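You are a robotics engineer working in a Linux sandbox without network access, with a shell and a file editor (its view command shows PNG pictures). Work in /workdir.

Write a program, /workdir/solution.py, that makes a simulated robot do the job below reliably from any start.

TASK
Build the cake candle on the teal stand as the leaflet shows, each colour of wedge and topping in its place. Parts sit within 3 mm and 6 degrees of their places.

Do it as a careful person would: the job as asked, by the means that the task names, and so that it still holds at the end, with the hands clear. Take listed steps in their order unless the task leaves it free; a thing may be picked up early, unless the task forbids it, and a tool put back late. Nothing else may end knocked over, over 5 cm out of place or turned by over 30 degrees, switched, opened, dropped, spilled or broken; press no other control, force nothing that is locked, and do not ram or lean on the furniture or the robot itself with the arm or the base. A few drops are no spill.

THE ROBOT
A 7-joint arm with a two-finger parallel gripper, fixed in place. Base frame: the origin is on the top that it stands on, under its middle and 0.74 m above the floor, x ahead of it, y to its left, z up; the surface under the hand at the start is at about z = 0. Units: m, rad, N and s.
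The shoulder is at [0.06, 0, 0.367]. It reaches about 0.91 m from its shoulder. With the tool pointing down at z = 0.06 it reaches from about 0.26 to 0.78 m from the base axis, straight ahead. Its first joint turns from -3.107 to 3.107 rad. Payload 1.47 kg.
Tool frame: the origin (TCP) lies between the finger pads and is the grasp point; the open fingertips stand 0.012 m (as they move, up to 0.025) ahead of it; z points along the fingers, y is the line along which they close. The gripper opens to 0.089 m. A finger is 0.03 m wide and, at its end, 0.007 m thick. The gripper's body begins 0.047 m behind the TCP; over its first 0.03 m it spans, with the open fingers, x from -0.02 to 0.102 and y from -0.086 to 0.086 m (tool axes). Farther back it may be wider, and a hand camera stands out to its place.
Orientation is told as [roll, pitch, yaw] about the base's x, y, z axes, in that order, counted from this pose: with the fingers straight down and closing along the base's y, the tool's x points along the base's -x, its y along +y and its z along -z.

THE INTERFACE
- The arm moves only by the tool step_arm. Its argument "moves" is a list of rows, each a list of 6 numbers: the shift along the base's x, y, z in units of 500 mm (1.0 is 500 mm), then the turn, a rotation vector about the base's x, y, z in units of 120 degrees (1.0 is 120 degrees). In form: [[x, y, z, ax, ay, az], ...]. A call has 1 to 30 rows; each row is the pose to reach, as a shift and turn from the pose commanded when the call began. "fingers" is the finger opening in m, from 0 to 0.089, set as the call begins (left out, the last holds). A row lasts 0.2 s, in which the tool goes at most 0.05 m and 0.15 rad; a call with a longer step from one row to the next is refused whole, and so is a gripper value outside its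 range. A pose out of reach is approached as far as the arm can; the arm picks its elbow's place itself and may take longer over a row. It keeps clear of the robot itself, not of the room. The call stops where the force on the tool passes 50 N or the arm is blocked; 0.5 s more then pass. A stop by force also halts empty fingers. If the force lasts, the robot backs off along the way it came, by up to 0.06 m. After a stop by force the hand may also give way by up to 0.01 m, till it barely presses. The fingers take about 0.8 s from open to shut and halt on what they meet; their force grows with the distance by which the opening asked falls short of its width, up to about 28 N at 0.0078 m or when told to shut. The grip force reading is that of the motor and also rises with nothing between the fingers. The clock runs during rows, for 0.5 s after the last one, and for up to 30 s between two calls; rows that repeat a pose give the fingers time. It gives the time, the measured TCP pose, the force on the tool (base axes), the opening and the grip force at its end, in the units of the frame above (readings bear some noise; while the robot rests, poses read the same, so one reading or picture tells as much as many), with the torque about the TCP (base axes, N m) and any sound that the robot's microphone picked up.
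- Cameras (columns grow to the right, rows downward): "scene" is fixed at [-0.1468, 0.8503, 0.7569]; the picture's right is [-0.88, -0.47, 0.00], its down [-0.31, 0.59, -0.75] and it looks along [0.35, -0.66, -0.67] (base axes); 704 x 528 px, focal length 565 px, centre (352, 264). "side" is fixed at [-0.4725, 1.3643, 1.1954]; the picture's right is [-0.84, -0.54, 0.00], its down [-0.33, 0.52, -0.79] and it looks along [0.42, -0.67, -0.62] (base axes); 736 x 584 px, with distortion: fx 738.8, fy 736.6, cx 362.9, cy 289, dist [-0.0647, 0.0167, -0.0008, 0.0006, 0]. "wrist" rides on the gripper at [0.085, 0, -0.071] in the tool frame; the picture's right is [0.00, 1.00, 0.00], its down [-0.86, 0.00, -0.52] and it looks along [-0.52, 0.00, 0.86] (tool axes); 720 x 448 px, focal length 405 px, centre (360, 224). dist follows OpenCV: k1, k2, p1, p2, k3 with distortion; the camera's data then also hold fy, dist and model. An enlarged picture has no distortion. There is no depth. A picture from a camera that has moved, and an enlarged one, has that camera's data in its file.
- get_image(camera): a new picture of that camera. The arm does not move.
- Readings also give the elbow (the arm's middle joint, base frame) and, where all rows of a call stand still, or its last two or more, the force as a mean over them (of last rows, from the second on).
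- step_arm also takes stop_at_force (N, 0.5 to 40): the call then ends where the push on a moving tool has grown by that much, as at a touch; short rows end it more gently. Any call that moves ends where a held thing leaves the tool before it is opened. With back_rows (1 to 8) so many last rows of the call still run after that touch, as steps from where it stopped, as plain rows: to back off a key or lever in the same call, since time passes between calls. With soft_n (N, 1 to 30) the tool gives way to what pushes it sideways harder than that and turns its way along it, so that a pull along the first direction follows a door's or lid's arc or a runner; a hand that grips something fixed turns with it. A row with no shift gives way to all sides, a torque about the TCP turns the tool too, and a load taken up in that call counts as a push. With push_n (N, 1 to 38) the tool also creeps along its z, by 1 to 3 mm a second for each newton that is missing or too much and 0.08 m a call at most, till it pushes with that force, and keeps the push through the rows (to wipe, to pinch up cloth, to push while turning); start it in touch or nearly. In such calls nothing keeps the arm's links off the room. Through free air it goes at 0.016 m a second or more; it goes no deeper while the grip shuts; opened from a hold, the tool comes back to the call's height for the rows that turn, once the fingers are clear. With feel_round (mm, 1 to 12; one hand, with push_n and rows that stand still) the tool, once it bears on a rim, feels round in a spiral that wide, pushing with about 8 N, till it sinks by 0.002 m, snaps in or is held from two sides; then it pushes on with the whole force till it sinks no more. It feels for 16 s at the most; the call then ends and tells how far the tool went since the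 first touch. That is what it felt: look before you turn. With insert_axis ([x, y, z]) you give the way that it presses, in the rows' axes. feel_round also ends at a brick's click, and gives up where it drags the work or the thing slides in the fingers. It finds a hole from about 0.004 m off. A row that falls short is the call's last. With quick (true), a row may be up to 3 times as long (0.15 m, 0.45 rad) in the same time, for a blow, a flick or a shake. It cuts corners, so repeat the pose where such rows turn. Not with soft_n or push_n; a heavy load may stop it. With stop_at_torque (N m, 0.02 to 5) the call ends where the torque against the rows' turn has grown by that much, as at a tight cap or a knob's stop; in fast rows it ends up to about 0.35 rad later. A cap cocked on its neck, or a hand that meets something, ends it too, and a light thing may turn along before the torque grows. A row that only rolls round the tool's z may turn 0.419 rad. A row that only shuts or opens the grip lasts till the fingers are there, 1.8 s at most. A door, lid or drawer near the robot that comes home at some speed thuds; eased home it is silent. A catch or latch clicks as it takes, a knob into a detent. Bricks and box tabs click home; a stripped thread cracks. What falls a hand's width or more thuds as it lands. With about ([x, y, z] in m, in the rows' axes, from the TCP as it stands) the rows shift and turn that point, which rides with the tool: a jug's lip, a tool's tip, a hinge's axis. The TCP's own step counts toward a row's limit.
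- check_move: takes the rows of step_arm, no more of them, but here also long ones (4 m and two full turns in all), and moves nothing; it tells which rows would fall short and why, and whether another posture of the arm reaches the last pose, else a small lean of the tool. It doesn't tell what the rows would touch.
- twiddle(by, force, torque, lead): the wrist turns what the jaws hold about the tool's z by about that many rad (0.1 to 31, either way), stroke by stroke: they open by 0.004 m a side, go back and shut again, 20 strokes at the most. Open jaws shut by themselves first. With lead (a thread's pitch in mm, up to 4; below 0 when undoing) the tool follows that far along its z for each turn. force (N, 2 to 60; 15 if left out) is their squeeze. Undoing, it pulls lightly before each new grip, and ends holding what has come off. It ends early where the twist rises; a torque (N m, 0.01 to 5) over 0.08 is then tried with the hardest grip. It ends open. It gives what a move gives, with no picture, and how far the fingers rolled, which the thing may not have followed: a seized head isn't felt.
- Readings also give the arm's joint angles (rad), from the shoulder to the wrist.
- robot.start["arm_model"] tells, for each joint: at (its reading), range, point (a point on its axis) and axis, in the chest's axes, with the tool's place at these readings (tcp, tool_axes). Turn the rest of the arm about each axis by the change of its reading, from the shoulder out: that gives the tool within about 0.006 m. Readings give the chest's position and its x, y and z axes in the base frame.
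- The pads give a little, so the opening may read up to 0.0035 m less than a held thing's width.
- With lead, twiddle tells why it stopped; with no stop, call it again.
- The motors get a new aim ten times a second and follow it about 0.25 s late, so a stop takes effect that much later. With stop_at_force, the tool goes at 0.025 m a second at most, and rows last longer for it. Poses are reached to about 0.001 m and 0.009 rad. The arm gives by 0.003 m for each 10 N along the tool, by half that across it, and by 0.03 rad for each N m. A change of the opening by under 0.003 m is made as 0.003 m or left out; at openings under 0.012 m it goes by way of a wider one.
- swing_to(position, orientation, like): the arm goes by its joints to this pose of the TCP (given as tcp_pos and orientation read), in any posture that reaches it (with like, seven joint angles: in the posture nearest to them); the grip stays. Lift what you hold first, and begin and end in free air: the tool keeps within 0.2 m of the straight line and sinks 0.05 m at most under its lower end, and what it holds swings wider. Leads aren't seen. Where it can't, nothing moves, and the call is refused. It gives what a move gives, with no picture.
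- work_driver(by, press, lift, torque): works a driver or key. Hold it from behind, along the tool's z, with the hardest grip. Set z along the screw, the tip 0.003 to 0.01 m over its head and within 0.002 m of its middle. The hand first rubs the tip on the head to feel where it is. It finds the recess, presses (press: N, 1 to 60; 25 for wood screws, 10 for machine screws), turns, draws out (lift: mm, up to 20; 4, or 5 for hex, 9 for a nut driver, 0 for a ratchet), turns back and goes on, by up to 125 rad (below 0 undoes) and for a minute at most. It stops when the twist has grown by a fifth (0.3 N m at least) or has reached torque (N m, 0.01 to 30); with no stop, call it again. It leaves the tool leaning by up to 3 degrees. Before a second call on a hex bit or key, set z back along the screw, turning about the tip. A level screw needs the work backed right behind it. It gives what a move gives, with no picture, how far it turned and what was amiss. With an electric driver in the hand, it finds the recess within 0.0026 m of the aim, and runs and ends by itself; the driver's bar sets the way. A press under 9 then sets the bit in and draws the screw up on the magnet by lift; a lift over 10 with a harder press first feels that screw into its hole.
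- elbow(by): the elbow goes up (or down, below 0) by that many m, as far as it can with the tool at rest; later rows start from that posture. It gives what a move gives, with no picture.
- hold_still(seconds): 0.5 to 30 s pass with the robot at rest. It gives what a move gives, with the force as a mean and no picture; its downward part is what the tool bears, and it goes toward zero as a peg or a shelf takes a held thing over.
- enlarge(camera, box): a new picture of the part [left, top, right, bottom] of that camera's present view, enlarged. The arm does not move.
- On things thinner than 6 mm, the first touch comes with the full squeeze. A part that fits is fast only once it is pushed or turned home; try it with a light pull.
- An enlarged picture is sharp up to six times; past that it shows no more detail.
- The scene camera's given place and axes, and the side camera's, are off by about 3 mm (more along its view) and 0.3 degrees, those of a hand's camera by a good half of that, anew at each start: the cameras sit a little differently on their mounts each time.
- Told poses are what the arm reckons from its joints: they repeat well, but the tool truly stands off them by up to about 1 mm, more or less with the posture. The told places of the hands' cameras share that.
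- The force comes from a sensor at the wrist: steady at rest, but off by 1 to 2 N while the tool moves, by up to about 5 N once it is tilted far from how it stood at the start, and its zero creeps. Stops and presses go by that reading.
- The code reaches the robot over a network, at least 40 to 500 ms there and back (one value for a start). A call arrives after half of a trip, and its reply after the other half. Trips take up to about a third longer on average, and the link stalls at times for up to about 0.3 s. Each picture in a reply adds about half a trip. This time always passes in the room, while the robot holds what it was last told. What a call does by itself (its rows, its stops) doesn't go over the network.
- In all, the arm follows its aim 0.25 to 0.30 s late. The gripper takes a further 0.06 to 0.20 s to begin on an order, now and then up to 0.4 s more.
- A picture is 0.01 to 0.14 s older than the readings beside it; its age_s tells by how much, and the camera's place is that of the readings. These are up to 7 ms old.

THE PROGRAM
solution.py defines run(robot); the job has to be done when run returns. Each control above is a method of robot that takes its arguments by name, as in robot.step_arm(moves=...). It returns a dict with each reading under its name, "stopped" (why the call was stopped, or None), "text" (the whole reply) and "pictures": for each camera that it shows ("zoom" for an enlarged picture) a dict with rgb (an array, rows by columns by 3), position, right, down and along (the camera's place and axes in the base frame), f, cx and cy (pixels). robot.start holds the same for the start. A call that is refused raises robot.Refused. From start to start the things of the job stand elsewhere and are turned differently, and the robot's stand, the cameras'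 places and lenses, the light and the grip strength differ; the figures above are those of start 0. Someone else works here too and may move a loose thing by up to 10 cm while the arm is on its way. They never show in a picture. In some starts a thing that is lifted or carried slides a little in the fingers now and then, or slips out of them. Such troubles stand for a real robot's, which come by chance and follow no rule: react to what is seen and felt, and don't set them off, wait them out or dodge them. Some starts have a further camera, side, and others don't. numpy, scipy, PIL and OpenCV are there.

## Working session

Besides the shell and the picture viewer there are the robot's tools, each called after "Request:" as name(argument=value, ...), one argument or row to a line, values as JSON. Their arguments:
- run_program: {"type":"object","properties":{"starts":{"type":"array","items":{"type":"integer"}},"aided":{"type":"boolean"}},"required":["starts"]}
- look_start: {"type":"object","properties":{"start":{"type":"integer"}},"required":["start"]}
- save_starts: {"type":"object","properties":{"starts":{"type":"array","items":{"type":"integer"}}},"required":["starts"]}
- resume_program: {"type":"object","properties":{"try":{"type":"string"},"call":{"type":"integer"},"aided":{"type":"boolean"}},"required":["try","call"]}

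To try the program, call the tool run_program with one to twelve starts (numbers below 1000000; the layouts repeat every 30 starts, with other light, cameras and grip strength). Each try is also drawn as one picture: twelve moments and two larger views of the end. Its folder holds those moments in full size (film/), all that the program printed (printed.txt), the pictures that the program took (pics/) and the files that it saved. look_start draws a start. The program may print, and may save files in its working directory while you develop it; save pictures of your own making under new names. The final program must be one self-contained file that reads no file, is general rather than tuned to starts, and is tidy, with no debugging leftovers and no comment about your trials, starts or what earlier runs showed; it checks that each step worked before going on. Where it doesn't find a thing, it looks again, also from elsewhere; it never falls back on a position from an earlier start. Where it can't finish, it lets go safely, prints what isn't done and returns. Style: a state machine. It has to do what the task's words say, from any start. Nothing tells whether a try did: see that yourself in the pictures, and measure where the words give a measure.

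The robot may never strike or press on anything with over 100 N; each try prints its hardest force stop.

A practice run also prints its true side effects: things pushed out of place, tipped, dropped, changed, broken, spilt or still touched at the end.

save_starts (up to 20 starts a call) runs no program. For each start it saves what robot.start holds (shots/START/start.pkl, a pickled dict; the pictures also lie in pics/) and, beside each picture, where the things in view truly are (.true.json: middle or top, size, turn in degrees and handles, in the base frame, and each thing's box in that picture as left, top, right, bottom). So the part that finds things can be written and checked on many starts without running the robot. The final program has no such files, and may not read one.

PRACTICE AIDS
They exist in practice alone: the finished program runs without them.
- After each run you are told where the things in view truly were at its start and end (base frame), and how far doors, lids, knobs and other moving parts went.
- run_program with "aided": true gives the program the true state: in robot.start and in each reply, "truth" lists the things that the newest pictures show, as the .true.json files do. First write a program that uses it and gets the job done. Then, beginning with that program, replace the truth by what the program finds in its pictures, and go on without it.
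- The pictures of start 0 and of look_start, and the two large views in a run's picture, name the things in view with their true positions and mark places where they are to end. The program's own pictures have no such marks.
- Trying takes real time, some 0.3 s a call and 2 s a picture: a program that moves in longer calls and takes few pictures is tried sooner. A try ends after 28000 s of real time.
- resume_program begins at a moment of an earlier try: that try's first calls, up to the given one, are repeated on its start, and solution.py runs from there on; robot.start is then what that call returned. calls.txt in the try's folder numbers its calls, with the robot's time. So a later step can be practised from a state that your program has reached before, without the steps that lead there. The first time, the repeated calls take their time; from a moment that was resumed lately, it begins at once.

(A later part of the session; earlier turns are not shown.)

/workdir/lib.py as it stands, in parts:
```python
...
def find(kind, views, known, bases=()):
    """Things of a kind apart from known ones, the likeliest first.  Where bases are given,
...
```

Request:
run_program(
  starts=[210,211,212,213,214,215,216,217,218,219,220,221],
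)

```text
start 210: the program ran to its end; ended at 881 s after 478 calls; force stops 0; side effects: none; picture: runs/020_start210/film.png
truly, at the start (base frame, m): pink wax cake wedge middle [0.205, 0.555, 0.024], turned -121.0 degrees; wax strawberry middle [0.353, -0.01, 0.018], turned 162.0 degrees; brown wax cake wedge middle [0.356, 0.331, 0.024], turned -162.0 degrees; wax cream swirl middle [0.327, 0.406, 0.017], turned -137.0 degrees; yellow wax cake wedge middle [0.241, 0.337, 0.024], turned 123.0 degrees; wax blueberry middle [0.401, 0.255, 0.013], turned 154.0 degrees; pink wax cake wedge middle [0.558, -0.169, 0.024], turned -116.0 degrees; wax strawberry middle [0.435, 0.365, 0.018], turned 62.0 degrees; brown wax cake wedge middle [0.118, 0.262, 0.024], turned 116.0 degrees; wax cream swirl middle [0.236, -0.132, 0.017], turned -75.0 degrees; yellow wax cake wedge middle [0.33, -0.187, 0.024], turned -56.0 degrees; wax blueberry middle [0.267, 0.048, 0.013], turned -40.0 degrees; cream centre candle middle [0.34, 0.501, 0.045], turned 116.0 degrees; purple wax flower middle [0.187, -0.038, 0.007], turned -158.0 degrees; leaflet middle [0.574, 0.18, 0.133], turned -90.0 degrees; teal cake stand middle [0.27, 0.18, 0.018], turned -90.0 degrees
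truly, at the end (base frame, m): pink wax cake wedge middle [0.224, 0.18, 0.054], turned -180.0 degrees; wax strawberry middle [0.219, 0.18, 0.079], turned 117.0 degrees; brown wax cake wedge middle [0.247, 0.14, 0.054], turned -120.0 degrees; wax cream swirl middle [0.245, 0.134, 0.078], turned 57.0 degrees; yellow wax cake wedge middle [0.247, 0.219, 0.054], turned 120.0 degrees; wax blueberry middle [0.296, 0.134, 0.074], turned -146.0 degrees; pink wax cake wedge middle [0.317, 0.181, 0.054], turned 0.0 degrees; wax strawberry middle [0.322, 0.18, 0.079], turned -81.0 degrees; brown wax cake wedge middle [0.293, 0.22, 0.054], turned 60.0 degrees; wax cream swirl middle [0.296, 0.226, 0.078], turned 17.0 degrees; yellow wax cake wedge middle [0.293, 0.14, 0.054], turned -60.0 degrees; wax blueberry middle [0.244, 0.225, 0.074], turned 94.0 degrees; cream centre candle middle [0.27, 0.179, 0.075], turned -139.0 degrees; purple wax flower middle [0.271, 0.178, 0.105], turned -152.0 degrees; teal cake stand middle [0.27, 0.18, 0.018], turned -90.0 degrees; leaflet middle [0.574, 0.18, 0.133], turned -90.0 degrees
The cake is built.

start 211: the program ran to its end; ended at 823 s after 424 calls; force stops 0; side effects: none; picture: runs/020_start211/film.png
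truly, at the start (base frame, m): pink wax cake wedge middle [0.302, 0.598, 0.024], turned -178.0 degrees; wax strawberry middle [0.446, 0.445, 0.018], turned -89.0 degrees; brown wax cake wedge middle [0.336, 0.173, 0.024], turned -170.0 degrees; wax cream swirl middle [0.055, 0.289, 0.017], turned 147.0 degrees; yellow wax cake wedge middle [0.406, 0.569, 0.024], turned -47.0 degrees; wax blueberry middle [0.465, 0.203, 0.013], turned -155.0 degrees; pink wax cake wedge middle [0.191, 0.108, 0.024], turned -172.0 degrees; wax strawberry middle [0.355, 0.271, 0.012], turned -89.0 degrees; brown wax cake wedge middle [0.078, 0.535, 0.024], turned 151.0 degrees; wax cream swirl middle [0.466, 0.153, 0.011], turned -70.0 degrees; yellow wax cake wedge middle [0.104, 0.371, 0.024], turned -51.0 degrees; wax blueberry middle [0.464, 0.071, 0.013], turned 147.0 degrees; cream centre candle middle [0.196, 0.799, 0.045], turned -2.0 degrees; purple wax flower middle [0.242, 0.267, 0.007], turned 20.0 degrees; teal cake stand middle [0.27, 0.43, 0.018], turned -90.0 degrees
truly, at the end (base frame, m): pink wax cake wedge middle [0.225, 0.429, 0.054], turned 180.0 degrees; wax strawberry middle [0.323, 0.43, 0.079], turned 135.0 degrees; brown wax cake wedge middle [0.247, 0.389, 0.054], turned -120.0 degrees; wax cream swirl middle [0.298, 0.476, 0.078], turned 23.0 degrees; yellow wax cake wedge middle [0.294, 0.389, 0.054], turned -60.0 degrees; wax blueberry middle [0.297, 0.384, 0.074], turned 71.0 degrees; pink wax cake wedge middle [0.316, 0.43, 0.054], turned 0.0 degrees; wax strawberry middle [0.219, 0.43, 0.079], turned -150.0 degrees; brown wax cake wedge middle [0.294, 0.471, 0.054], turned 59.0 degrees; wax cream swirl middle [0.245, 0.383, 0.078], turned -106.0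 degrees; yellow wax cake wedge middle [0.248, 0.469, 0.054], turned 120.0 degrees; wax blueberry middle [0.244, 0.474, 0.074], turned -47.0 degrees; cream centre candle middle [0.271, 0.43, 0.075], turned -137.0 degrees; purple wax flower middle [0.271, 0.43, 0.105], turned 30.0 degrees; teal cake stand middle [0.27, 0.43, 0.018], turned -90.0 degrees; topping rack middle [0.41, 0.23, 0.009], turned -90.0 degrees
The cake is built.

start 212: the program ran to its end; ended at 925 s after 457 calls; force stops 0; side effects: none; picture: runs/020_start212/film.png
truly, at the start (base frame, m): pink wax cake wedge middle [0.181, 0.626, 0.024], turned 19.0 degrees; wax strawberry middle [0.509, 0.217, 0.018], turned -3.0 degrees; brown wax cake wedge middle [0.133, 0.282, 0.024], turned -17.0 degrees; wax cream swirl middle [0.433, 0.626, 0.017], turned -73.0 degrees; yellow wax cake wedge middle [0.206, 0.762, 0.024], turned 54.0 degrees; wax blueberry middle [0.412, 0.476, 0.013], turned -140.0 degrees; pink wax cake wedge middle [0.329, 0.264, 0.024], turned 161.0 degrees; wax strawberry middle [0.372, 0.045, 0.018], turned 159.0 degrees; brown wax cake wedge middle [0.281, 0.66, 0.024], turned -11.0 degrees; wax cream swirl middle [0.215, 0.156, 0.017], turned 58.0 degrees; yellow wax cake wedge middle [0.139, 0.454, 0.024], turned 176.0 degrees; wax blueberry middle [0.235, 0.353, 0.013], turned 140.0 degrees; cream centre candle middle [0.353, 0.627, 0.045], turned 8.0 degrees; purple wax flower middle [0.539, 0.161, 0.007], turned -64.0 degrees
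truly, at the end (base frame, m): pink wax cake wedge middle [0.224, 0.479, 0.054], turned 180.0 degrees; wax strawberry middle [0.321, 0.481, 0.079], turned -155.0 degrees; brown wax cake wedge middle [0.293, 0.521, 0.054], turned 60.0 degrees; wax cream swirl middle [0.243, 0.434, 0.078], turned 49.0 degrees; yellow wax cake wedge middle [0.293, 0.44, 0.054], turned -59.0 degrees; wax blueberry middle [0.297, 0.435, 0.074], turned 144.0 degrees; pink wax cake wedge middle [0.316, 0.481, 0.054], turned 0.0 degrees; wax strawberry middle [0.218, 0.48, 0.079], turned 9.0 degrees; brown wax cake wedge middle [0.246, 0.44, 0.054], turned -120.0 degrees; wax cream swirl middle [0.296, 0.526, 0.078], turned 121.0 degrees; yellow wax cake wedge middle [0.247, 0.52, 0.054], turned 120.0 degrees; wax blueberry middle [0.244, 0.526, 0.074], turned 65.0 degrees; cream centre candle middle [0.27, 0.481, 0.075], turned 172.0 degrees; purple wax flower middle [0.271, 0.481, 0.105], turned -30.0 degrees; teal cake stand middle [0.27, 0.48, 0.018], turned -90.0 degrees; topping rack middle [0.41, 0.28, 0.009], turned -90.0 degrees
The cake is built.

start 213: the program ran to its end; ended at 657 s after 339 calls; force stops 0; side effects: none; picture: runs/020_start213/film.png
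truly, at the start (base frame, m): pink wax cake wedge middle [0.468, 0.368, 0.024], turned -88.0 degrees; wax strawberry middle [0.503, 0.071, 0.012], turned -13.0 degrees; brown wax cake wedge middle [0.328, 0.31, 0.024], turned 20.0 degrees; wax cream swirl middle [0.639, 0.157, 0.017], turned -118.0 degrees; yellow wax cake wedge middle [0.628, 0.478, 0.024], turned 99.0 degrees; wax blueberry middle [0.407, -0.25, 0.013], turned 26.0 degrees; pink wax cake wedge middle [0.29, 0.173, 0.024], turned -101.0 degrees; wax strawberry middle [0.391, -0.043, 0.018], turned -48.0 degrees; brown wax cake wedge middle [0.634, 0.281, 0.024], turned -110.0 degrees; wax cream swirl middle [0.232, -0.1, 0.017], turned -170.0 degrees; yellow wax cake wedge middle [0.371, 0.039, 0.024], turned -122.0 degrees; wax blueberry middle [0.406, -0.179, 0.013], turned 133.0 degrees; cream centre candle middle [0.821, 0.282, 0.045], turned -116.0 degrees; purple wax flower middle [0.347, -0.079, 0.007], turned -39.0 degrees; topping rack middle [0.453, -0.056, 0.009], turned -135.0 degrees; leaflet middle [0.683, -0.03, 0.133], turned -132.0 degrees
truly, at the end (base frame, m): pink wax cake wedge middle [0.463, 0.216, 0.054], turned 135.0 degrees; wax strawberry middle [0.459, 0.22, 0.079], turned -113.0 degrees; brown wax cake wedge middle [0.451, 0.172, 0.054], turned -165.0 degrees; wax cream swirl middle [0.446, 0.171, 0.078], turned -72.0 degrees; yellow wax cake wedge middle [0.484, 0.139, 0.054], turned -105.0 degrees; wax blueberry middle [0.482, 0.133, 0.074], turned -92.0 degrees; pink wax cake wedge middle [0.529, 0.151, 0.054], turned -45.0 degrees; wax strawberry middle [0.533, 0.147, 0.079], turned 173.0 degrees; brown wax cake wedge middle [0.54, 0.197, 0.054], turned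 15.0 degrees; wax cream swirl middle [0.546, 0.198, 0.078], turned -173.0 degrees; yellow wax cake wedge middle [0.507, 0.229, 0.054], turned 75.0 degrees; wax blueberry middle [0.507, 0.234, 0.074], turned 147.0 degrees; cream centre candle middle [0.495, 0.184, 0.075], turned 109.0 degrees; purple wax flower middle [0.496, 0.184, 0.105], turned 45.0 degrees; teal cake stand middle [0.495, 0.184, 0.018], turned -135.0 degrees; topping rack middle [0.452, -0.056, 0.009], turned -135.0 degrees
The cake is built.

start 214: the program ran to its end; ended at 663 s after 335 calls; force stops 0; side effects: none; picture: runs/020_start214/film.png
truly, at the start (base frame, m): pink wax cake wedge middle [0.586, 0.005, 0.024], turned 151.0 degrees; wax strawberry middle [0.313, -0.298, 0.018], turned 28.0 degrees; brown wax cake wedge middle [0.404, 0.268, 0.024], turned 34.0 degrees; wax cream swirl middle [0.28, -0.026, 0.017], turned -96.0 degrees; yellow wax cake wedge middle [0.747, 0.146, 0.024], turned 10.0 degrees; wax blueberry middle [0.3, 0.083, 0.013], turned 147.0 degrees; pink wax cake wedge middle [0.227, 0.106, 0.024], turned -144.0 degrees; wax strawberry middle [0.67, 0.118, 0.018], turned -115.0 degrees; brown wax cake wedge middle [0.663, 0.236, 0.024], turned 123.0 degrees; wax cream swirl middle [0.28, -0.109, 0.017], turned -139.0 degrees; yellow wax cake wedge middle [0.393, -0.063, 0.024], turned -14.0 degrees; wax blueberry middle [0.341, 0.012, 0.013], turned 85.0 degrees; cream centre candle middle [0.343, 0.165, 0.045], turned 110.0 degrees; purple wax flower middle [0.355, -0.371, 0.007], turned -130.0 degrees; teal cake stand middle [0.46, 0.078, 0.018], turned -135.0 degrees; green dinner candle middle [0.796, 0.33, 0.067], turned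 -135.0 degrees
truly, at the end (base frame, m): pink wax cake wedge middle [0.427, 0.11, 0.054], turned 134.0 degrees; wax strawberry middle [0.496, 0.041, 0.079], turned 103.0 degrees; brown wax cake wedge middle [0.505, 0.089, 0.054], turned 15.0 degrees; wax cream swirl middle [0.51, 0.091, 0.078], turned -96.0 degrees; yellow wax cake wedge middle [0.472, 0.122, 0.054], turned 75.0 degrees; wax blueberry middle [0.473, 0.128, 0.074], turned -93.0 degrees; pink wax cake wedge middle [0.492, 0.045, 0.054], turned -45.0 degrees; wax strawberry middle [0.423, 0.114, 0.079], turned -176.0 degrees; brown wax cake wedge middle [0.415, 0.066, 0.054], turned -165.0 degrees; wax cream swirl middle [0.41, 0.064, 0.078], turned 145.0 degrees; yellow wax cake wedge middle [0.448, 0.033, 0.054], turned -105.0 degrees; wax blueberry middle [0.447, 0.026, 0.074], turned -94.0 degrees; cream centre candle middle [0.46, 0.078, 0.075], turned 5.0 degrees; purple wax flower middle [0.459, 0.076, 0.105], turned 105.0 degrees; teal cake stand middle [0.46, 0.078, 0.018], turned -135.0 degrees; topping rack middle [0.417, -0.163, 0.009], turned -135.0 degrees
The cake is built.

start 215: the program ran to its end; ended at 915 s after 458 calls; force stops 0; side effects: none; picture: runs/020_start215/film.png
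truly, at the start (base frame, m): pink wax cake wedge middle [0.454, 0.355, 0.024], turned 50.0 degrees; wax strawberry middle [0.322, -0.267, 0.012], turned 59.0 degrees; brown wax cake wedge middle [0.186, 0.072, 0.024], turned -63.0 degrees; wax cream swirl middle [0.48, -0.107, 0.011], turned -72.0 degrees; yellow wax cake wedge middle [0.745, 0.17, 0.024], turned 43.0 degrees; wax blueberry middle [0.218, -0.209, 0.013], turned 124.0 degrees; pink wax cake wedge middle [0.192, -0.143, 0.024], turned 58.0 degrees; wax strawberry middle [0.393, -0.267, 0.018], turned 114.0 degrees; brown wax cake wedge middle [0.574, 0.188, 0.024], turned -121.0 degrees; wax cream swirl middle [0.299, -0.119, 0.017], turned 131.0 degrees; yellow wax cake wedge middle [0.34, -0.064, 0.024], turned -128.0 degrees; wax blueberry middle [0.521, 0.01, 0.013], turned -99.0 degrees; cream centre candle middle [0.594, 0.32, 0.045], turned -173.0 degrees; purple wax flower middle [0.606, 0.073, 0.007], turned 33.0 degrees; teal cake stand middle [0.424, 0.113, 0.018], turned -135.0 degrees; leaflet middle [0.639, -0.101, 0.133], turned -135.0 degrees
truly, at the end (base frame, m): pink wax cake wedge middle [0.392, 0.146, 0.054], turned 135.0 degrees; wax strawberry middle [0.387, 0.149, 0.079], turned 36.0 degrees; brown wax cake wedge middle [0.38, 0.101, 0.054], turned -165.0 degrees; wax cream swirl middle [0.375, 0.098, 0.078], turned 159.0 degrees; yellow wax cake wedge middle [0.412, 0.068, 0.054], turned -105.0 degrees; wax blueberry middle [0.437, 0.164, 0.074], turned -11.0 degrees; pink wax cake wedge middle [0.457, 0.08, 0.054], turned -45.0 degrees; wax strawberry middle [0.462, 0.075, 0.079], turned -5.0 degrees; brown wax cake wedge middle [0.468, 0.125, 0.054], turned 15.0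 degrees; wax cream swirl middle [0.474, 0.126, 0.078], turned 10.0 degrees; yellow wax cake wedge middle [0.436, 0.158, 0.054], turned 75.0 degrees; wax blueberry middle [0.411, 0.063, 0.074], turned 157.0 degrees; cream centre candle middle [0.424, 0.112, 0.075], turned -174.0 degrees; purple wax flower middle [0.424, 0.112, 0.105], turned -16.0 degrees; teal cake stand middle [0.424, 0.113, 0.018], turned -135.0 degrees; topping rack middle [0.382, -0.127, 0.009], turned -135.0 degrees
The cake is built.

start 216: the program ran to its end; ended at 783 s after 406 calls; force stops 0; side effects: none; picture: runs/020_start216/film.png
truly, at the start (base frame, m): pink wax cake wedge middle [0.102, 0.776, 0.024], turned -30.0 degrees; wax strawberry middle [0.428, 0.192, 0.018], turned 166.0 degrees; brown wax cake wedge middle [0.152, 0.273, 0.024], turned 58.0 degrees; wax cream swirl middle [0.475, 0.178, 0.017], turned -111.0 degrees; yellow wax cake wedge middle [0.274, 0.592, 0.024], turned -86.0 degrees; wax blueberry middle [0.367, 0.051, 0.013], turned -148.0 degrees; pink wax cake wedge middle [0.084, 0.401, 0.024], turned 121.0 degrees; wax strawberry middle [0.235, 0.256, 0.018], turned -18.0 degrees; brown wax cake wedge middle [0.25, 0.689, 0.024], turned -34.0 degrees; wax cream swirl middle [0.405, 0.095, 0.017], turned 71.0 degrees; yellow wax cake wedge middle [0.342, 0.492, 0.024], turned 1.0 degrees; wax blueberry middle [0.271, 0.267, 0.009], turned -93.0 degrees; cream centre candle middle [0.154, 0.592, 0.045], turned -143.0 degrees; purple wax flower middle [0.296, 0.156, 0.007], turned 87.0 degrees; topping rack middle [0.353, 0.265, 0.009], turned -90.0 degrees; leaflet middle [0.525, 0.444, 0.133], turned -91.0 degrees
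truly, at the end (base frame, m): pink wax cake wedge middle [0.266, 0.43, 0.054], turned 0.0 degrees; wax strawberry middle [0.272, 0.431, 0.079], turned -28.0 degrees; brown wax cake wedge middle [0.244, 0.471, 0.054], turned 60.0 degrees; wax cream swirl middle [0.246, 0.476, 0.078], turned -114.0 degrees; yellow wax cake wedge middle [0.244, 0.391, 0.054], turned -60.0 degrees; wax blueberry middle [0.194, 0.476, 0.074], turned 45.0 degrees; pink wax cake wedge middle [0.175, 0.43, 0.054], turned -180.0 degrees; wax strawberry middle [0.168, 0.43, 0.079], turned -109.0 degrees; brown wax cake wedge middle [0.198, 0.391, 0.054], turned -120.0 degrees; wax cream swirl middle [0.196, 0.386, 0.078], turned -79.0 degrees; yellow wax cake wedge middle [0.197, 0.47, 0.054], turned 120.0 degrees; wax blueberry middle [0.246, 0.386, 0.074], turned -144.0 degrees; cream centre candle middle [0.22, 0.43, 0.075], turned -52.0 degrees; purple wax flower middle [0.22, 0.431, 0.105], turned 150.0 degrees; teal cake stand middle [0.22, 0.43, 0.018], turned -90.0 degrees; topping rack middle [0.353, 0.265, 0.009], turned -90.0 degrees
The cake is built.

start 217: the program ran to its end; ended at 661 s after 354 calls; force stops 0; side effects: none; picture: runs/020_start217/film.png
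truly, at the start (base frame, m): pink wax cake wedge middle [0.688, 0.416, 0.024], turned -145.0 degrees; wax strawberry middle [0.221, -0.176, 0.018], turned 85.0 degrees; brown wax cake wedge middle [0.366, -0.017, 0.024], turned -62.0 degrees; wax cream swirl middle [0.62, 0.073, 0.017], turned 180.0 degrees; yellow wax cake wedge middle [0.311, 0.199, 0.024], turned -157.0 degrees; wax blueberry middle [0.246, -0.267, 0.013], turned 17.0 degrees; pink wax cake wedge middle [0.223, -0.032, 0.024], turned 65.0 degrees; wax strawberry middle [0.465, -0.098, 0.018], turned 48.0 degrees; brown wax cake wedge middle [0.331, 0.381, 0.024], turned 152.0 degrees; wax cream swirl middle [0.39, -0.203, 0.011], turned -122.0 degrees; yellow wax cake wedge middle [0.265, 0.057, 0.024], turned -117.0 degrees; wax blueberry middle [0.532, 0.246, 0.013], turned 98.0 degrees; cream centre candle middle [0.598, 0.234, 0.045], turned -58.0 degrees; purple wax flower middle [0.565, 0.019, 0.007], turned 44.0 degrees; leaflet middle [0.639, -0.101, 0.133], turned -135.0 degrees; topping rack middle [0.382, -0.127, 0.009], turned -135.0 degrees
truly, at the end (base frame, m): pink wax cake wedge middle [0.391, 0.146, 0.054], turned 135.0 degrees; wax strawberry middle [0.388, 0.15, 0.079], turned 102.0 degrees; brown wax cake wedge middle [0.469, 0.125, 0.054], turned 15.0 degrees; wax cream swirl middle [0.474, 0.127, 0.078], turned -92.0 degrees; yellow wax cake wedge middle [0.436, 0.157, 0.054], turned 75.0 degrees; wax blueberry middle [0.411, 0.063, 0.074], turned -162.0 degrees; pink wax cake wedge middle [0.457, 0.081, 0.054], turned -45.0 degrees; wax strawberry middle [0.461, 0.077, 0.079], turned -132.0 degrees; brown wax cake wedge middle [0.38, 0.101, 0.054], turned -165.0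 degrees; wax cream swirl middle [0.375, 0.1, 0.078], turned 153.0 degrees; yellow wax cake wedge middle [0.413, 0.069, 0.054], turned -105.0 degrees; wax blueberry middle [0.438, 0.163, 0.074], turned -22.0 degrees; cream centre candle middle [0.425, 0.113, 0.075], turned -13.0 degrees; purple wax flower middle [0.424, 0.113, 0.105], turned 165.0 degrees; teal cake stand middle [0.424, 0.113, 0.018], turned -135.0 degrees; topping rack middle [0.382, -0.127, 0.009], turned -135.0 degrees
The cake is built.

start 218: the program ran to its end; ended at 735 s after 351 calls; force stops 0; side effects: none; picture: runs/020_start218/film.png
truly, at the start (base frame, m): pink wax cake wedge middle [0.732, 0.128, 0.024], turned -90.0 degrees; wax strawberry middle [0.528, -0.068, 0.018], turned -118.0 degrees; brown wax cake wedge middle [0.258, 0.077, 0.024], turned -85.0 degrees; wax cream swirl middle [0.576, -0.001, 0.017], turned 27.0 degrees; yellow wax cake wedge middle [0.486, 0.108, 0.024], turned 26.0 degrees; wax blueberry middle [0.198, -0.039, 0.013], turned -163.0 degrees; pink wax cake wedge middle [0.158, -0.292, 0.024], turned 56.0 degrees; wax strawberry middle [0.316, -0.174, 0.018], turned -114.0 degrees; brown wax cake wedge middle [0.318, 0.209, 0.024], turned 103.0 degrees; wax cream swirl middle [0.331, -0.373, 0.017], turned 143.0 degrees; yellow wax cake wedge middle [0.183, -0.207, 0.024], turned -129.0 degrees; wax blueberry middle [0.274, -0.052, 0.013], turned 23.0 degrees; cream centre candle middle [0.564, 0.159, 0.045], turned -156.0 degrees; purple wax flower middle [0.232, -0.13, 0.007], turned -36.0 degrees; teal cake stand middle [0.389, 0.007, 0.018], turned -135.0 degrees; leaflet middle [0.639, -0.17, 0.133], turned -132.0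 degrees
truly, at the end (base frame, m): pink wax cake wedge middle [0.422, -0.025, 0.054], turned -45.0 degrees; wax strawberry middle [0.353, 0.043, 0.079], turned 95.0 degrees; brown wax cake wedge middle [0.432, 0.019, 0.054], turned 15.0 degrees; wax cream swirl middle [0.338, -0.008, 0.078], turned 44.0 degrees; yellow wax cake wedge middle [0.4, 0.051, 0.054], turned 75.0 degrees; wax blueberry middle [0.401, 0.057, 0.074], turned 166.0 degrees; pink wax cake wedge middle [0.356, 0.039, 0.054], turned 135.0 degrees; wax strawberry middle [0.426, -0.03, 0.079], turned -40.0 degrees; brown wax cake wedge middle [0.344, -0.006, 0.054], turned -165.0 degrees; wax cream swirl middle [0.438, 0.02, 0.078], turned 83.0 degrees; yellow wax cake wedge middle [0.378, -0.037, 0.054], turned -105.0 degrees; wax blueberry middle [0.377, -0.043, 0.074], turned 82.0 degrees; cream centre candle middle [0.389, 0.006, 0.075], turned 129.0 degrees; purple wax flower middle [0.39, 0.006, 0.105], turned -75.0 degrees; teal cake stand middle [0.389, 0.007, 0.018], turned -135.0 degrees; leaflet middle [0.639, -0.17, 0.133], turned -132.0 degrees
The cake is built.

start 219: the program ran to its end; ended at 596 s after 308 calls; force stops 0; side effects: none; picture: runs/020_start219/film.png
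truly, at the start (base frame, m): pink wax cake wedge middle [0.635, 0.083, 0.024], turned 46.0 degrees; wax strawberry middle [0.192, 0.008, 0.018], turned -35.0 degrees; brown wax cake wedge middle [0.308, 0.016, 0.024], turned 93.0 degrees; wax cream swirl middle [0.381, -0.11, 0.017], turned 120.0 degrees; yellow wax cake wedge middle [0.502, 0.269, 0.024], turned 158.0 degrees; wax blueberry middle [0.216, -0.217, 0.013], turned -156.0 degrees; pink wax cake wedge middle [0.449, -0.33, 0.024], turned 53.0 degrees; wax strawberry middle [0.263, -0.339, 0.018], turned -12.0 degrees; brown wax cake wedge middle [0.683, 0.188, 0.024], turned -101.0 degrees; wax cream swirl middle [0.405, -0.04, 0.017], turned 148.0 degrees; yellow wax cake wedge middle [0.381, 0.208, 0.024], turned -21.0 degrees; wax blueberry middle [0.338, -0.125, 0.013], turned -141.0 degrees; cream centre candle middle [0.609, 0.345, 0.045], turned 78.0 degrees; purple wax flower middle [0.276, 0.13, 0.007], turned 105.0 degrees; teal cake stand middle [0.46, 0.078, 0.018], turned -135.0 degrees; topping rack middle [0.417, -0.163, 0.009], turned -135.0 degrees
truly, at the end (base frame, m): pink wax cake wedge middle [0.492, 0.046, 0.054], turned -45.0 degrees; wax strawberry middle [0.495, 0.042, 0.079], turned -126.0 degrees; brown wax cake wedge middle [0.415, 0.066, 0.054], turned -165.0 degrees; wax cream swirl middle [0.51, 0.091, 0.078], turned 159.0 degrees; yellow wax cake wedge middle [0.448, 0.032, 0.054], turned -105.0 degrees; wax blueberry middle [0.447, 0.026, 0.074], turned 115.0 degrees; pink wax cake wedge middle [0.426, 0.11, 0.054], turned 135.0 degrees; wax strawberry middle [0.423, 0.115, 0.079], turned 63.0 degrees; brown wax cake wedge middle [0.504, 0.09, 0.054], turned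 15.0 degrees; wax cream swirl middle [0.41, 0.064, 0.078], turned -87.0 degrees; yellow wax cake wedge middle [0.472, 0.123, 0.054], turned 75.0 degrees; wax blueberry middle [0.474, 0.129, 0.074], turned -95.0 degrees; cream centre candle middle [0.46, 0.077, 0.075], turned 18.0 degrees; purple wax flower middle [0.459, 0.079, 0.105], turned 105.0 degrees; teal cake stand middle [0.46, 0.078, 0.018], turned -135.0 degrees; topping rack middle [0.417, -0.163, 0.009], turned -135.0 degrees
The cake is built.

start 220: the program ran to its end; ended at 729 s after 398 calls; force stops 0; side effects: none; picture: runs/020_start220/film.png
truly, at the start (base frame, m): pink wax cake wedge middle [0.688, 0.369, 0.024], turned 35.0 degrees; wax strawberry middle [0.58, -0.001, 0.018], turned 87.0 degrees; brown wax cake wedge middle [0.347, -0.032, 0.024], turned -137.0 degrees; wax cream swirl middle [0.503, 0.23, 0.017], turned 132.0 degrees; yellow wax cake wedge middle [0.771, 0.093, 0.024], turned 144.0 degrees; wax blueberry middle [0.348, -0.118, 0.013], turned 170.0 degrees; pink wax cake wedge middle [0.327, 0.206, 0.024], turned -56.0 degrees; wax strawberry middle [0.4, -0.343, 0.018], turned 94.0 degrees; brown wax cake wedge middle [0.438, 0.292, 0.024], turned -28.0 degrees; wax cream swirl middle [0.281, -0.211, 0.017], turned 51.0 degrees; yellow wax cake wedge middle [0.243, -0.093, 0.024], turned 24.0 degrees; wax blueberry middle [0.363, -0.103, 0.009], turned 12.0 degrees; cream centre candle middle [0.569, 0.235, 0.045], turned 49.0 degrees; purple wax flower middle [0.234, -0.253, 0.007], turned 76.0 degrees; teal cake stand middle [0.46, 0.078, 0.018], turned -135.0 degrees
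truly, at the end (base frame, m): pink wax cake wedge middle [0.426, 0.111, 0.054], turned 135.0 degrees; wax strawberry middle [0.422, 0.115, 0.079], turned -46.0 degrees; brown wax cake wedge middle [0.504, 0.091, 0.054], turned 16.0 degrees; wax cream swirl middle [0.509, 0.092, 0.078], turned -123.0 degrees; yellow wax cake wedge middle [0.471, 0.123, 0.054], turned 75.0 degrees; wax blueberry middle [0.473, 0.129, 0.074], turned 80.0 degrees; pink wax cake wedge middle [0.492, 0.046, 0.054], turned -45.0 degrees; wax strawberry middle [0.496, 0.041, 0.079], turned 159.0 degrees; brown wax cake wedge middle [0.415, 0.067, 0.054], turned -165.0 degrees; wax cream swirl middle [0.41, 0.065, 0.078], turned -99.0 degrees; yellow wax cake wedge middle [0.448, 0.033, 0.054], turned -104.0 degrees; wax blueberry middle [0.446, 0.028, 0.074], turned 111.0 degrees; cream centre candle middle [0.46, 0.077, 0.075], turned -26.0 degrees; purple wax flower middle [0.46, 0.078, 0.105], turned -75.0 degrees; teal cake stand middle [0.46, 0.078, 0.018], turned -135.0 degrees; topping rack middle [0.417, -0.163, 0.009], turned -135.0 degrees
The cake is built.

start 221: the program ran to its end; ended at 650 s after 329 calls; force stops 0; side effects: none; picture: runs/020_start221/film.png
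truly, at the start (base frame, m): pink wax cake wedge middle [0.585, 0.311, 0.024], turned -83.0 degrees; wax strawberry middle [0.305, 0.118, 0.018], turned 177.0 degrees; brown wax cake wedge middle [0.2, 0.093, 0.024], turned 90.0 degrees; wax cream swirl middle [0.355, -0.161, 0.017], turned -24.0 degrees; yellow wax cake wedge middle [0.427, 0.45, 0.024], turned 153.0 degrees; wax blueberry middle [0.186, -0.035, 0.013], turned 108.0 degrees; pink wax cake wedge middle [0.194, -0.134, 0.024], turned 156.0 degrees; wax strawberry middle [0.324, 0.192, 0.018], turned -9.0 degrees; brown wax cake wedge middle [0.774, 0.339, 0.024], turned -91.0 degrees; wax cream swirl middle [0.4, -0.127, 0.017], turned 45.0 degrees; yellow wax cake wedge middle [0.391, 0.107, 0.024], turned -144.0 degrees; wax blueberry middle [0.338, 0.314, 0.013], turned -40.0 degrees; cream centre candle middle [0.561, 0.523, 0.045], turned 119.0 degrees; purple wax flower middle [0.285, 0.039, 0.007], turned 99.0 degrees; teal cake stand middle [0.46, 0.219, 0.018], turned -135.0 degrees; topping rack middle [0.417, -0.021, 0.009], turned -135.0 degrees
truly, at the end (base frame, m): pink wax cake wedge middle [0.493, 0.187, 0.054], turned -45.0 degrees; wax strawberry middle [0.422, 0.255, 0.079], turned -121.0 degrees; brown wax cake wedge middle [0.505, 0.232, 0.054], turned 15.0 degrees; wax cream swirl middle [0.41, 0.206, 0.078], turned -85.0 degrees; yellow wax cake wedge middle [0.448, 0.174, 0.054], turned -105.0 degrees; wax blueberry middle [0.474, 0.269, 0.074], turned 48.0 degrees; pink wax cake wedge middle [0.427, 0.252, 0.054], turned 136.0 degrees; wax strawberry middle [0.497, 0.183, 0.079], turned -23.0 degrees; brown wax cake wedge middle [0.416, 0.208, 0.054], turned -165.0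 degrees; wax cream swirl middle [0.511, 0.233, 0.078], turned -28.0 degrees; yellow wax cake wedge middle [0.472, 0.264, 0.054], turned 75.0 degrees; wax blueberry middle [0.447, 0.169, 0.074], turned -85.0 degrees; cream centre candle middle [0.46, 0.22, 0.075], turned 119.0 degrees; purple wax flower middle [0.459, 0.218, 0.105], turned -15.0 degrees; teal cake stand middle [0.46, 0.219, 0.018], turned -135.0 degrees; topping rack middle [0.417, -0.021, 0.009], turned -135.0 degrees
The cake is built.
```

```bash
cd /workdir; ls runs/020_start210; grep -rl "truly" runs/020_start210 | head; cat > endcheck.py <<'E'
"""endcheck.py FILE: rows 'start | stand x y yaw | pink x y yaw; ...' in mm, from the reported true end state"""
import sys,numpy as np
order='P S B C Y U P S B C Y U K F'.split()
for line in open(sys.argv[1]):
    if not line.strip(): continue
    s,st,rest=line.split('|'); cx,cy,Y=map(float,st.split()); rows=[list(map(float,r.split())) for r in rest.split(';')]
    assert len(rows)==14,(s,len(rows)); used=set(); worst=(0,''); wa=0
    for n,r in zip(order,rows):
        p=np.array(r[:2])-(cx,cy)
        if n in 'KF':
            e=np.hypot(*p); a=abs((r[2]-Y+30)%60-30) if n=='F' else 0
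        else:
            k0='PBY'.find(n) if n in 'PBY' else 'SCU'.find(n); R=46.2 if n in 'PBY' else 52
            c=[(np.hypot(*(p-R*np.array([np.cos(np.radians(Y+60*k-90)),np.sin(np.radians(Y+60*k-90))]))),k) for k in (k0,k0+3)]
            e,k=min(c); assert (n,k) not in used; used.add((n,k))
            a=abs((r[2]-(Y+60*k-90)+180)%360-180) if n in 'PBY' else 0
        worst=max(worst,(e,n)); wa=max(wa,a)
    print(s,'worst shift %.1f mm (%s), worst turn %.0f deg'%(*worst,wa),'OK' if worst[0]<3 and wa<6 else 'OUT')
E
cat > tmp/e020.txt <<'E'
210|270 180 -90|224 180 -180;219 180;247 140 -120;245 134;247 219 120;296 134;317 181 0;322 180;293 220 60;296 226;293 140 -60;244 225;270 179;271 178 -152
211|270 430 -90|225 429 180;323 430;247 389 -120;298 476;294 389 -60;297 384;316 430 0;219 430;294 471 59;245 383;248 469 120;244 474;271 430;271 430 30
212|270 480 -90|224 479 180;321 481;293 521 60;243 434;293 440 -59;297 435;316 481 0;218 480;246 440 -120;296 526;247 520 120;244 526;270 481;271 481 -30
213|495 184 -135|463 216 135;459 220;451 172 -165;446 171;484 139 -105;482 133;529 151 -45;533 147;540 197 15;546 198;507 229 75;507 234;495 184;496 184 45
214|460 78 -135|427 110 134;496 41;505 89 15;510 91;472 122 75;473 128;492 45 -45;423 114;415 66 -165;410 64;448 33 -105;447 26;460 78;459 76 105
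215|424 113 -135|392 146 135;387 149;380 101 -165;375 98;412 68 -105;437 164;457 80 -45;462 75;468 125 15;474 126;436 158 75;411 63;424 112;424 112 -16
216|220 430 -90|266 430 0;272 431;244 471 60;246 476;244 391 -60;194 476;175 430 -180;168 430;198 391 -120;196 386;197 470 120;246 386;220 430;220 431 150
217|424 113 -135|391 146 135;388 150;469 125 15;474 127;436 157 75;411 63;457 81 -45;461 77;380 101 -165;375 100;413 69 -105;438 163;425 113;424 113 165
218|389 7 -135|422 -25 -45;353 43;432 19 15;338 -8;400 51 75;401 57;356 39 135;426 -30;344 -6 -165;438 20;378 -37 -105;377 -43;389 6;390 6 -75
219|460 78 -135|492 46 -45;495 42;415 66 -165;510 91;448 32 -105;447 26;426 110 135;423 115;504 90 15;410 64;472 123 75;474 129;460 77;459 79 105
220|460 78 -135|426 111 135;422 115;504 91 16;509 92;471 123 75;473 129;492 46 -45;496 41;415 67 -165;410 65;448 33 -104;446 28;460 77;460 78 -75
221|460 219 -135|493 187 -45;422 255;505 232 15;410 206;448 174 -105;474 269;427 252 136;497 183;416 208 -165;511 233;472 264 75;447 169;460 220;459 218 -15
E
python3 endcheck.py tmp/e020.txt; cat runs/020_start*/printed.txt | sort | uniq -c; grep -ci refus runs/020_start*/calls.txt; head -30 runs/020_start210/calls.txt
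```

```text
calls.txt
film
film.png
pics
printed.txt
solution.py
runs/020_start210/solution.py
210 worst shift 2.2 mm (F), worst turn 2 deg OK
211 worst shift 2.2 mm (C), worst turn 1 deg OK
212 worst shift 1.4 mm (S), worst turn 1 deg OK
213 worst shift 1.5 mm (U), worst turn 0 deg OK
214 worst shift 2.2 mm (F), worst turn 1 deg OK
215 worst shift 2.0 mm (C), worst turn 1 deg OK
216 worst shift 2.3 mm (C), worst turn 0 deg OK
217 worst shift 1.3 mm (C), worst turn 0 deg OK
218 worst shift 1.7 mm (C), worst turn 0 deg OK
219 worst shift 1.9 mm (S), worst turn 0 deg OK
220 worst shift 1.4 mm (P), worst turn 1 deg OK
221 worst shift 1.5 mm (S), worst turn 1 deg OK
     12 The cake is built.
runs/020_start210/calls.txt:0
runs/020_start211/calls.txt:0
runs/020_start212/calls.txt:0
runs/020_start213/calls.txt:0
runs/020_start214/calls.txt:0
runs/020_start215/calls.txt:0
runs/020_start216/calls.txt:0
runs/020_start217/calls.txt:0
runs/020_start218/calls.txt:0
runs/020_start219/calls.txt:0
runs/020_start220/calls.txt:0
runs/020_start221/calls.txt:0
1 1.4 s step_arm
2 1.5 s get_image
3 5.9 s swing_to
4 6.0 s get_image
5 7.9 s step_arm
6 7.9 s get_image
7 9.6 s step_arm
8 9.7 s get_image
9 11.8 s step_arm
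10 15.1 s swing_to
11 15.2 s get_image
12 18.7 s swing_to
13 21.3 s swing_to
14 21.4 s get_image
15 25.6 s swing_to
16 27.1 s swing_to
17 29.0 s swing_to
18 29.0 s get_image
19 33.7 s swing_to
20 36.2 s swing_to
21 36.3 s get_image
22 41.7 s swing_to
23 44.3 s swing_to
24 44.4 s get_image
25 57.9 s swing_to
26 59.5 s swing_to
27 59.6 s get_image
28 61.9 s swing_to
29 62.0 s get_image
30 64.2 s step_arm
```

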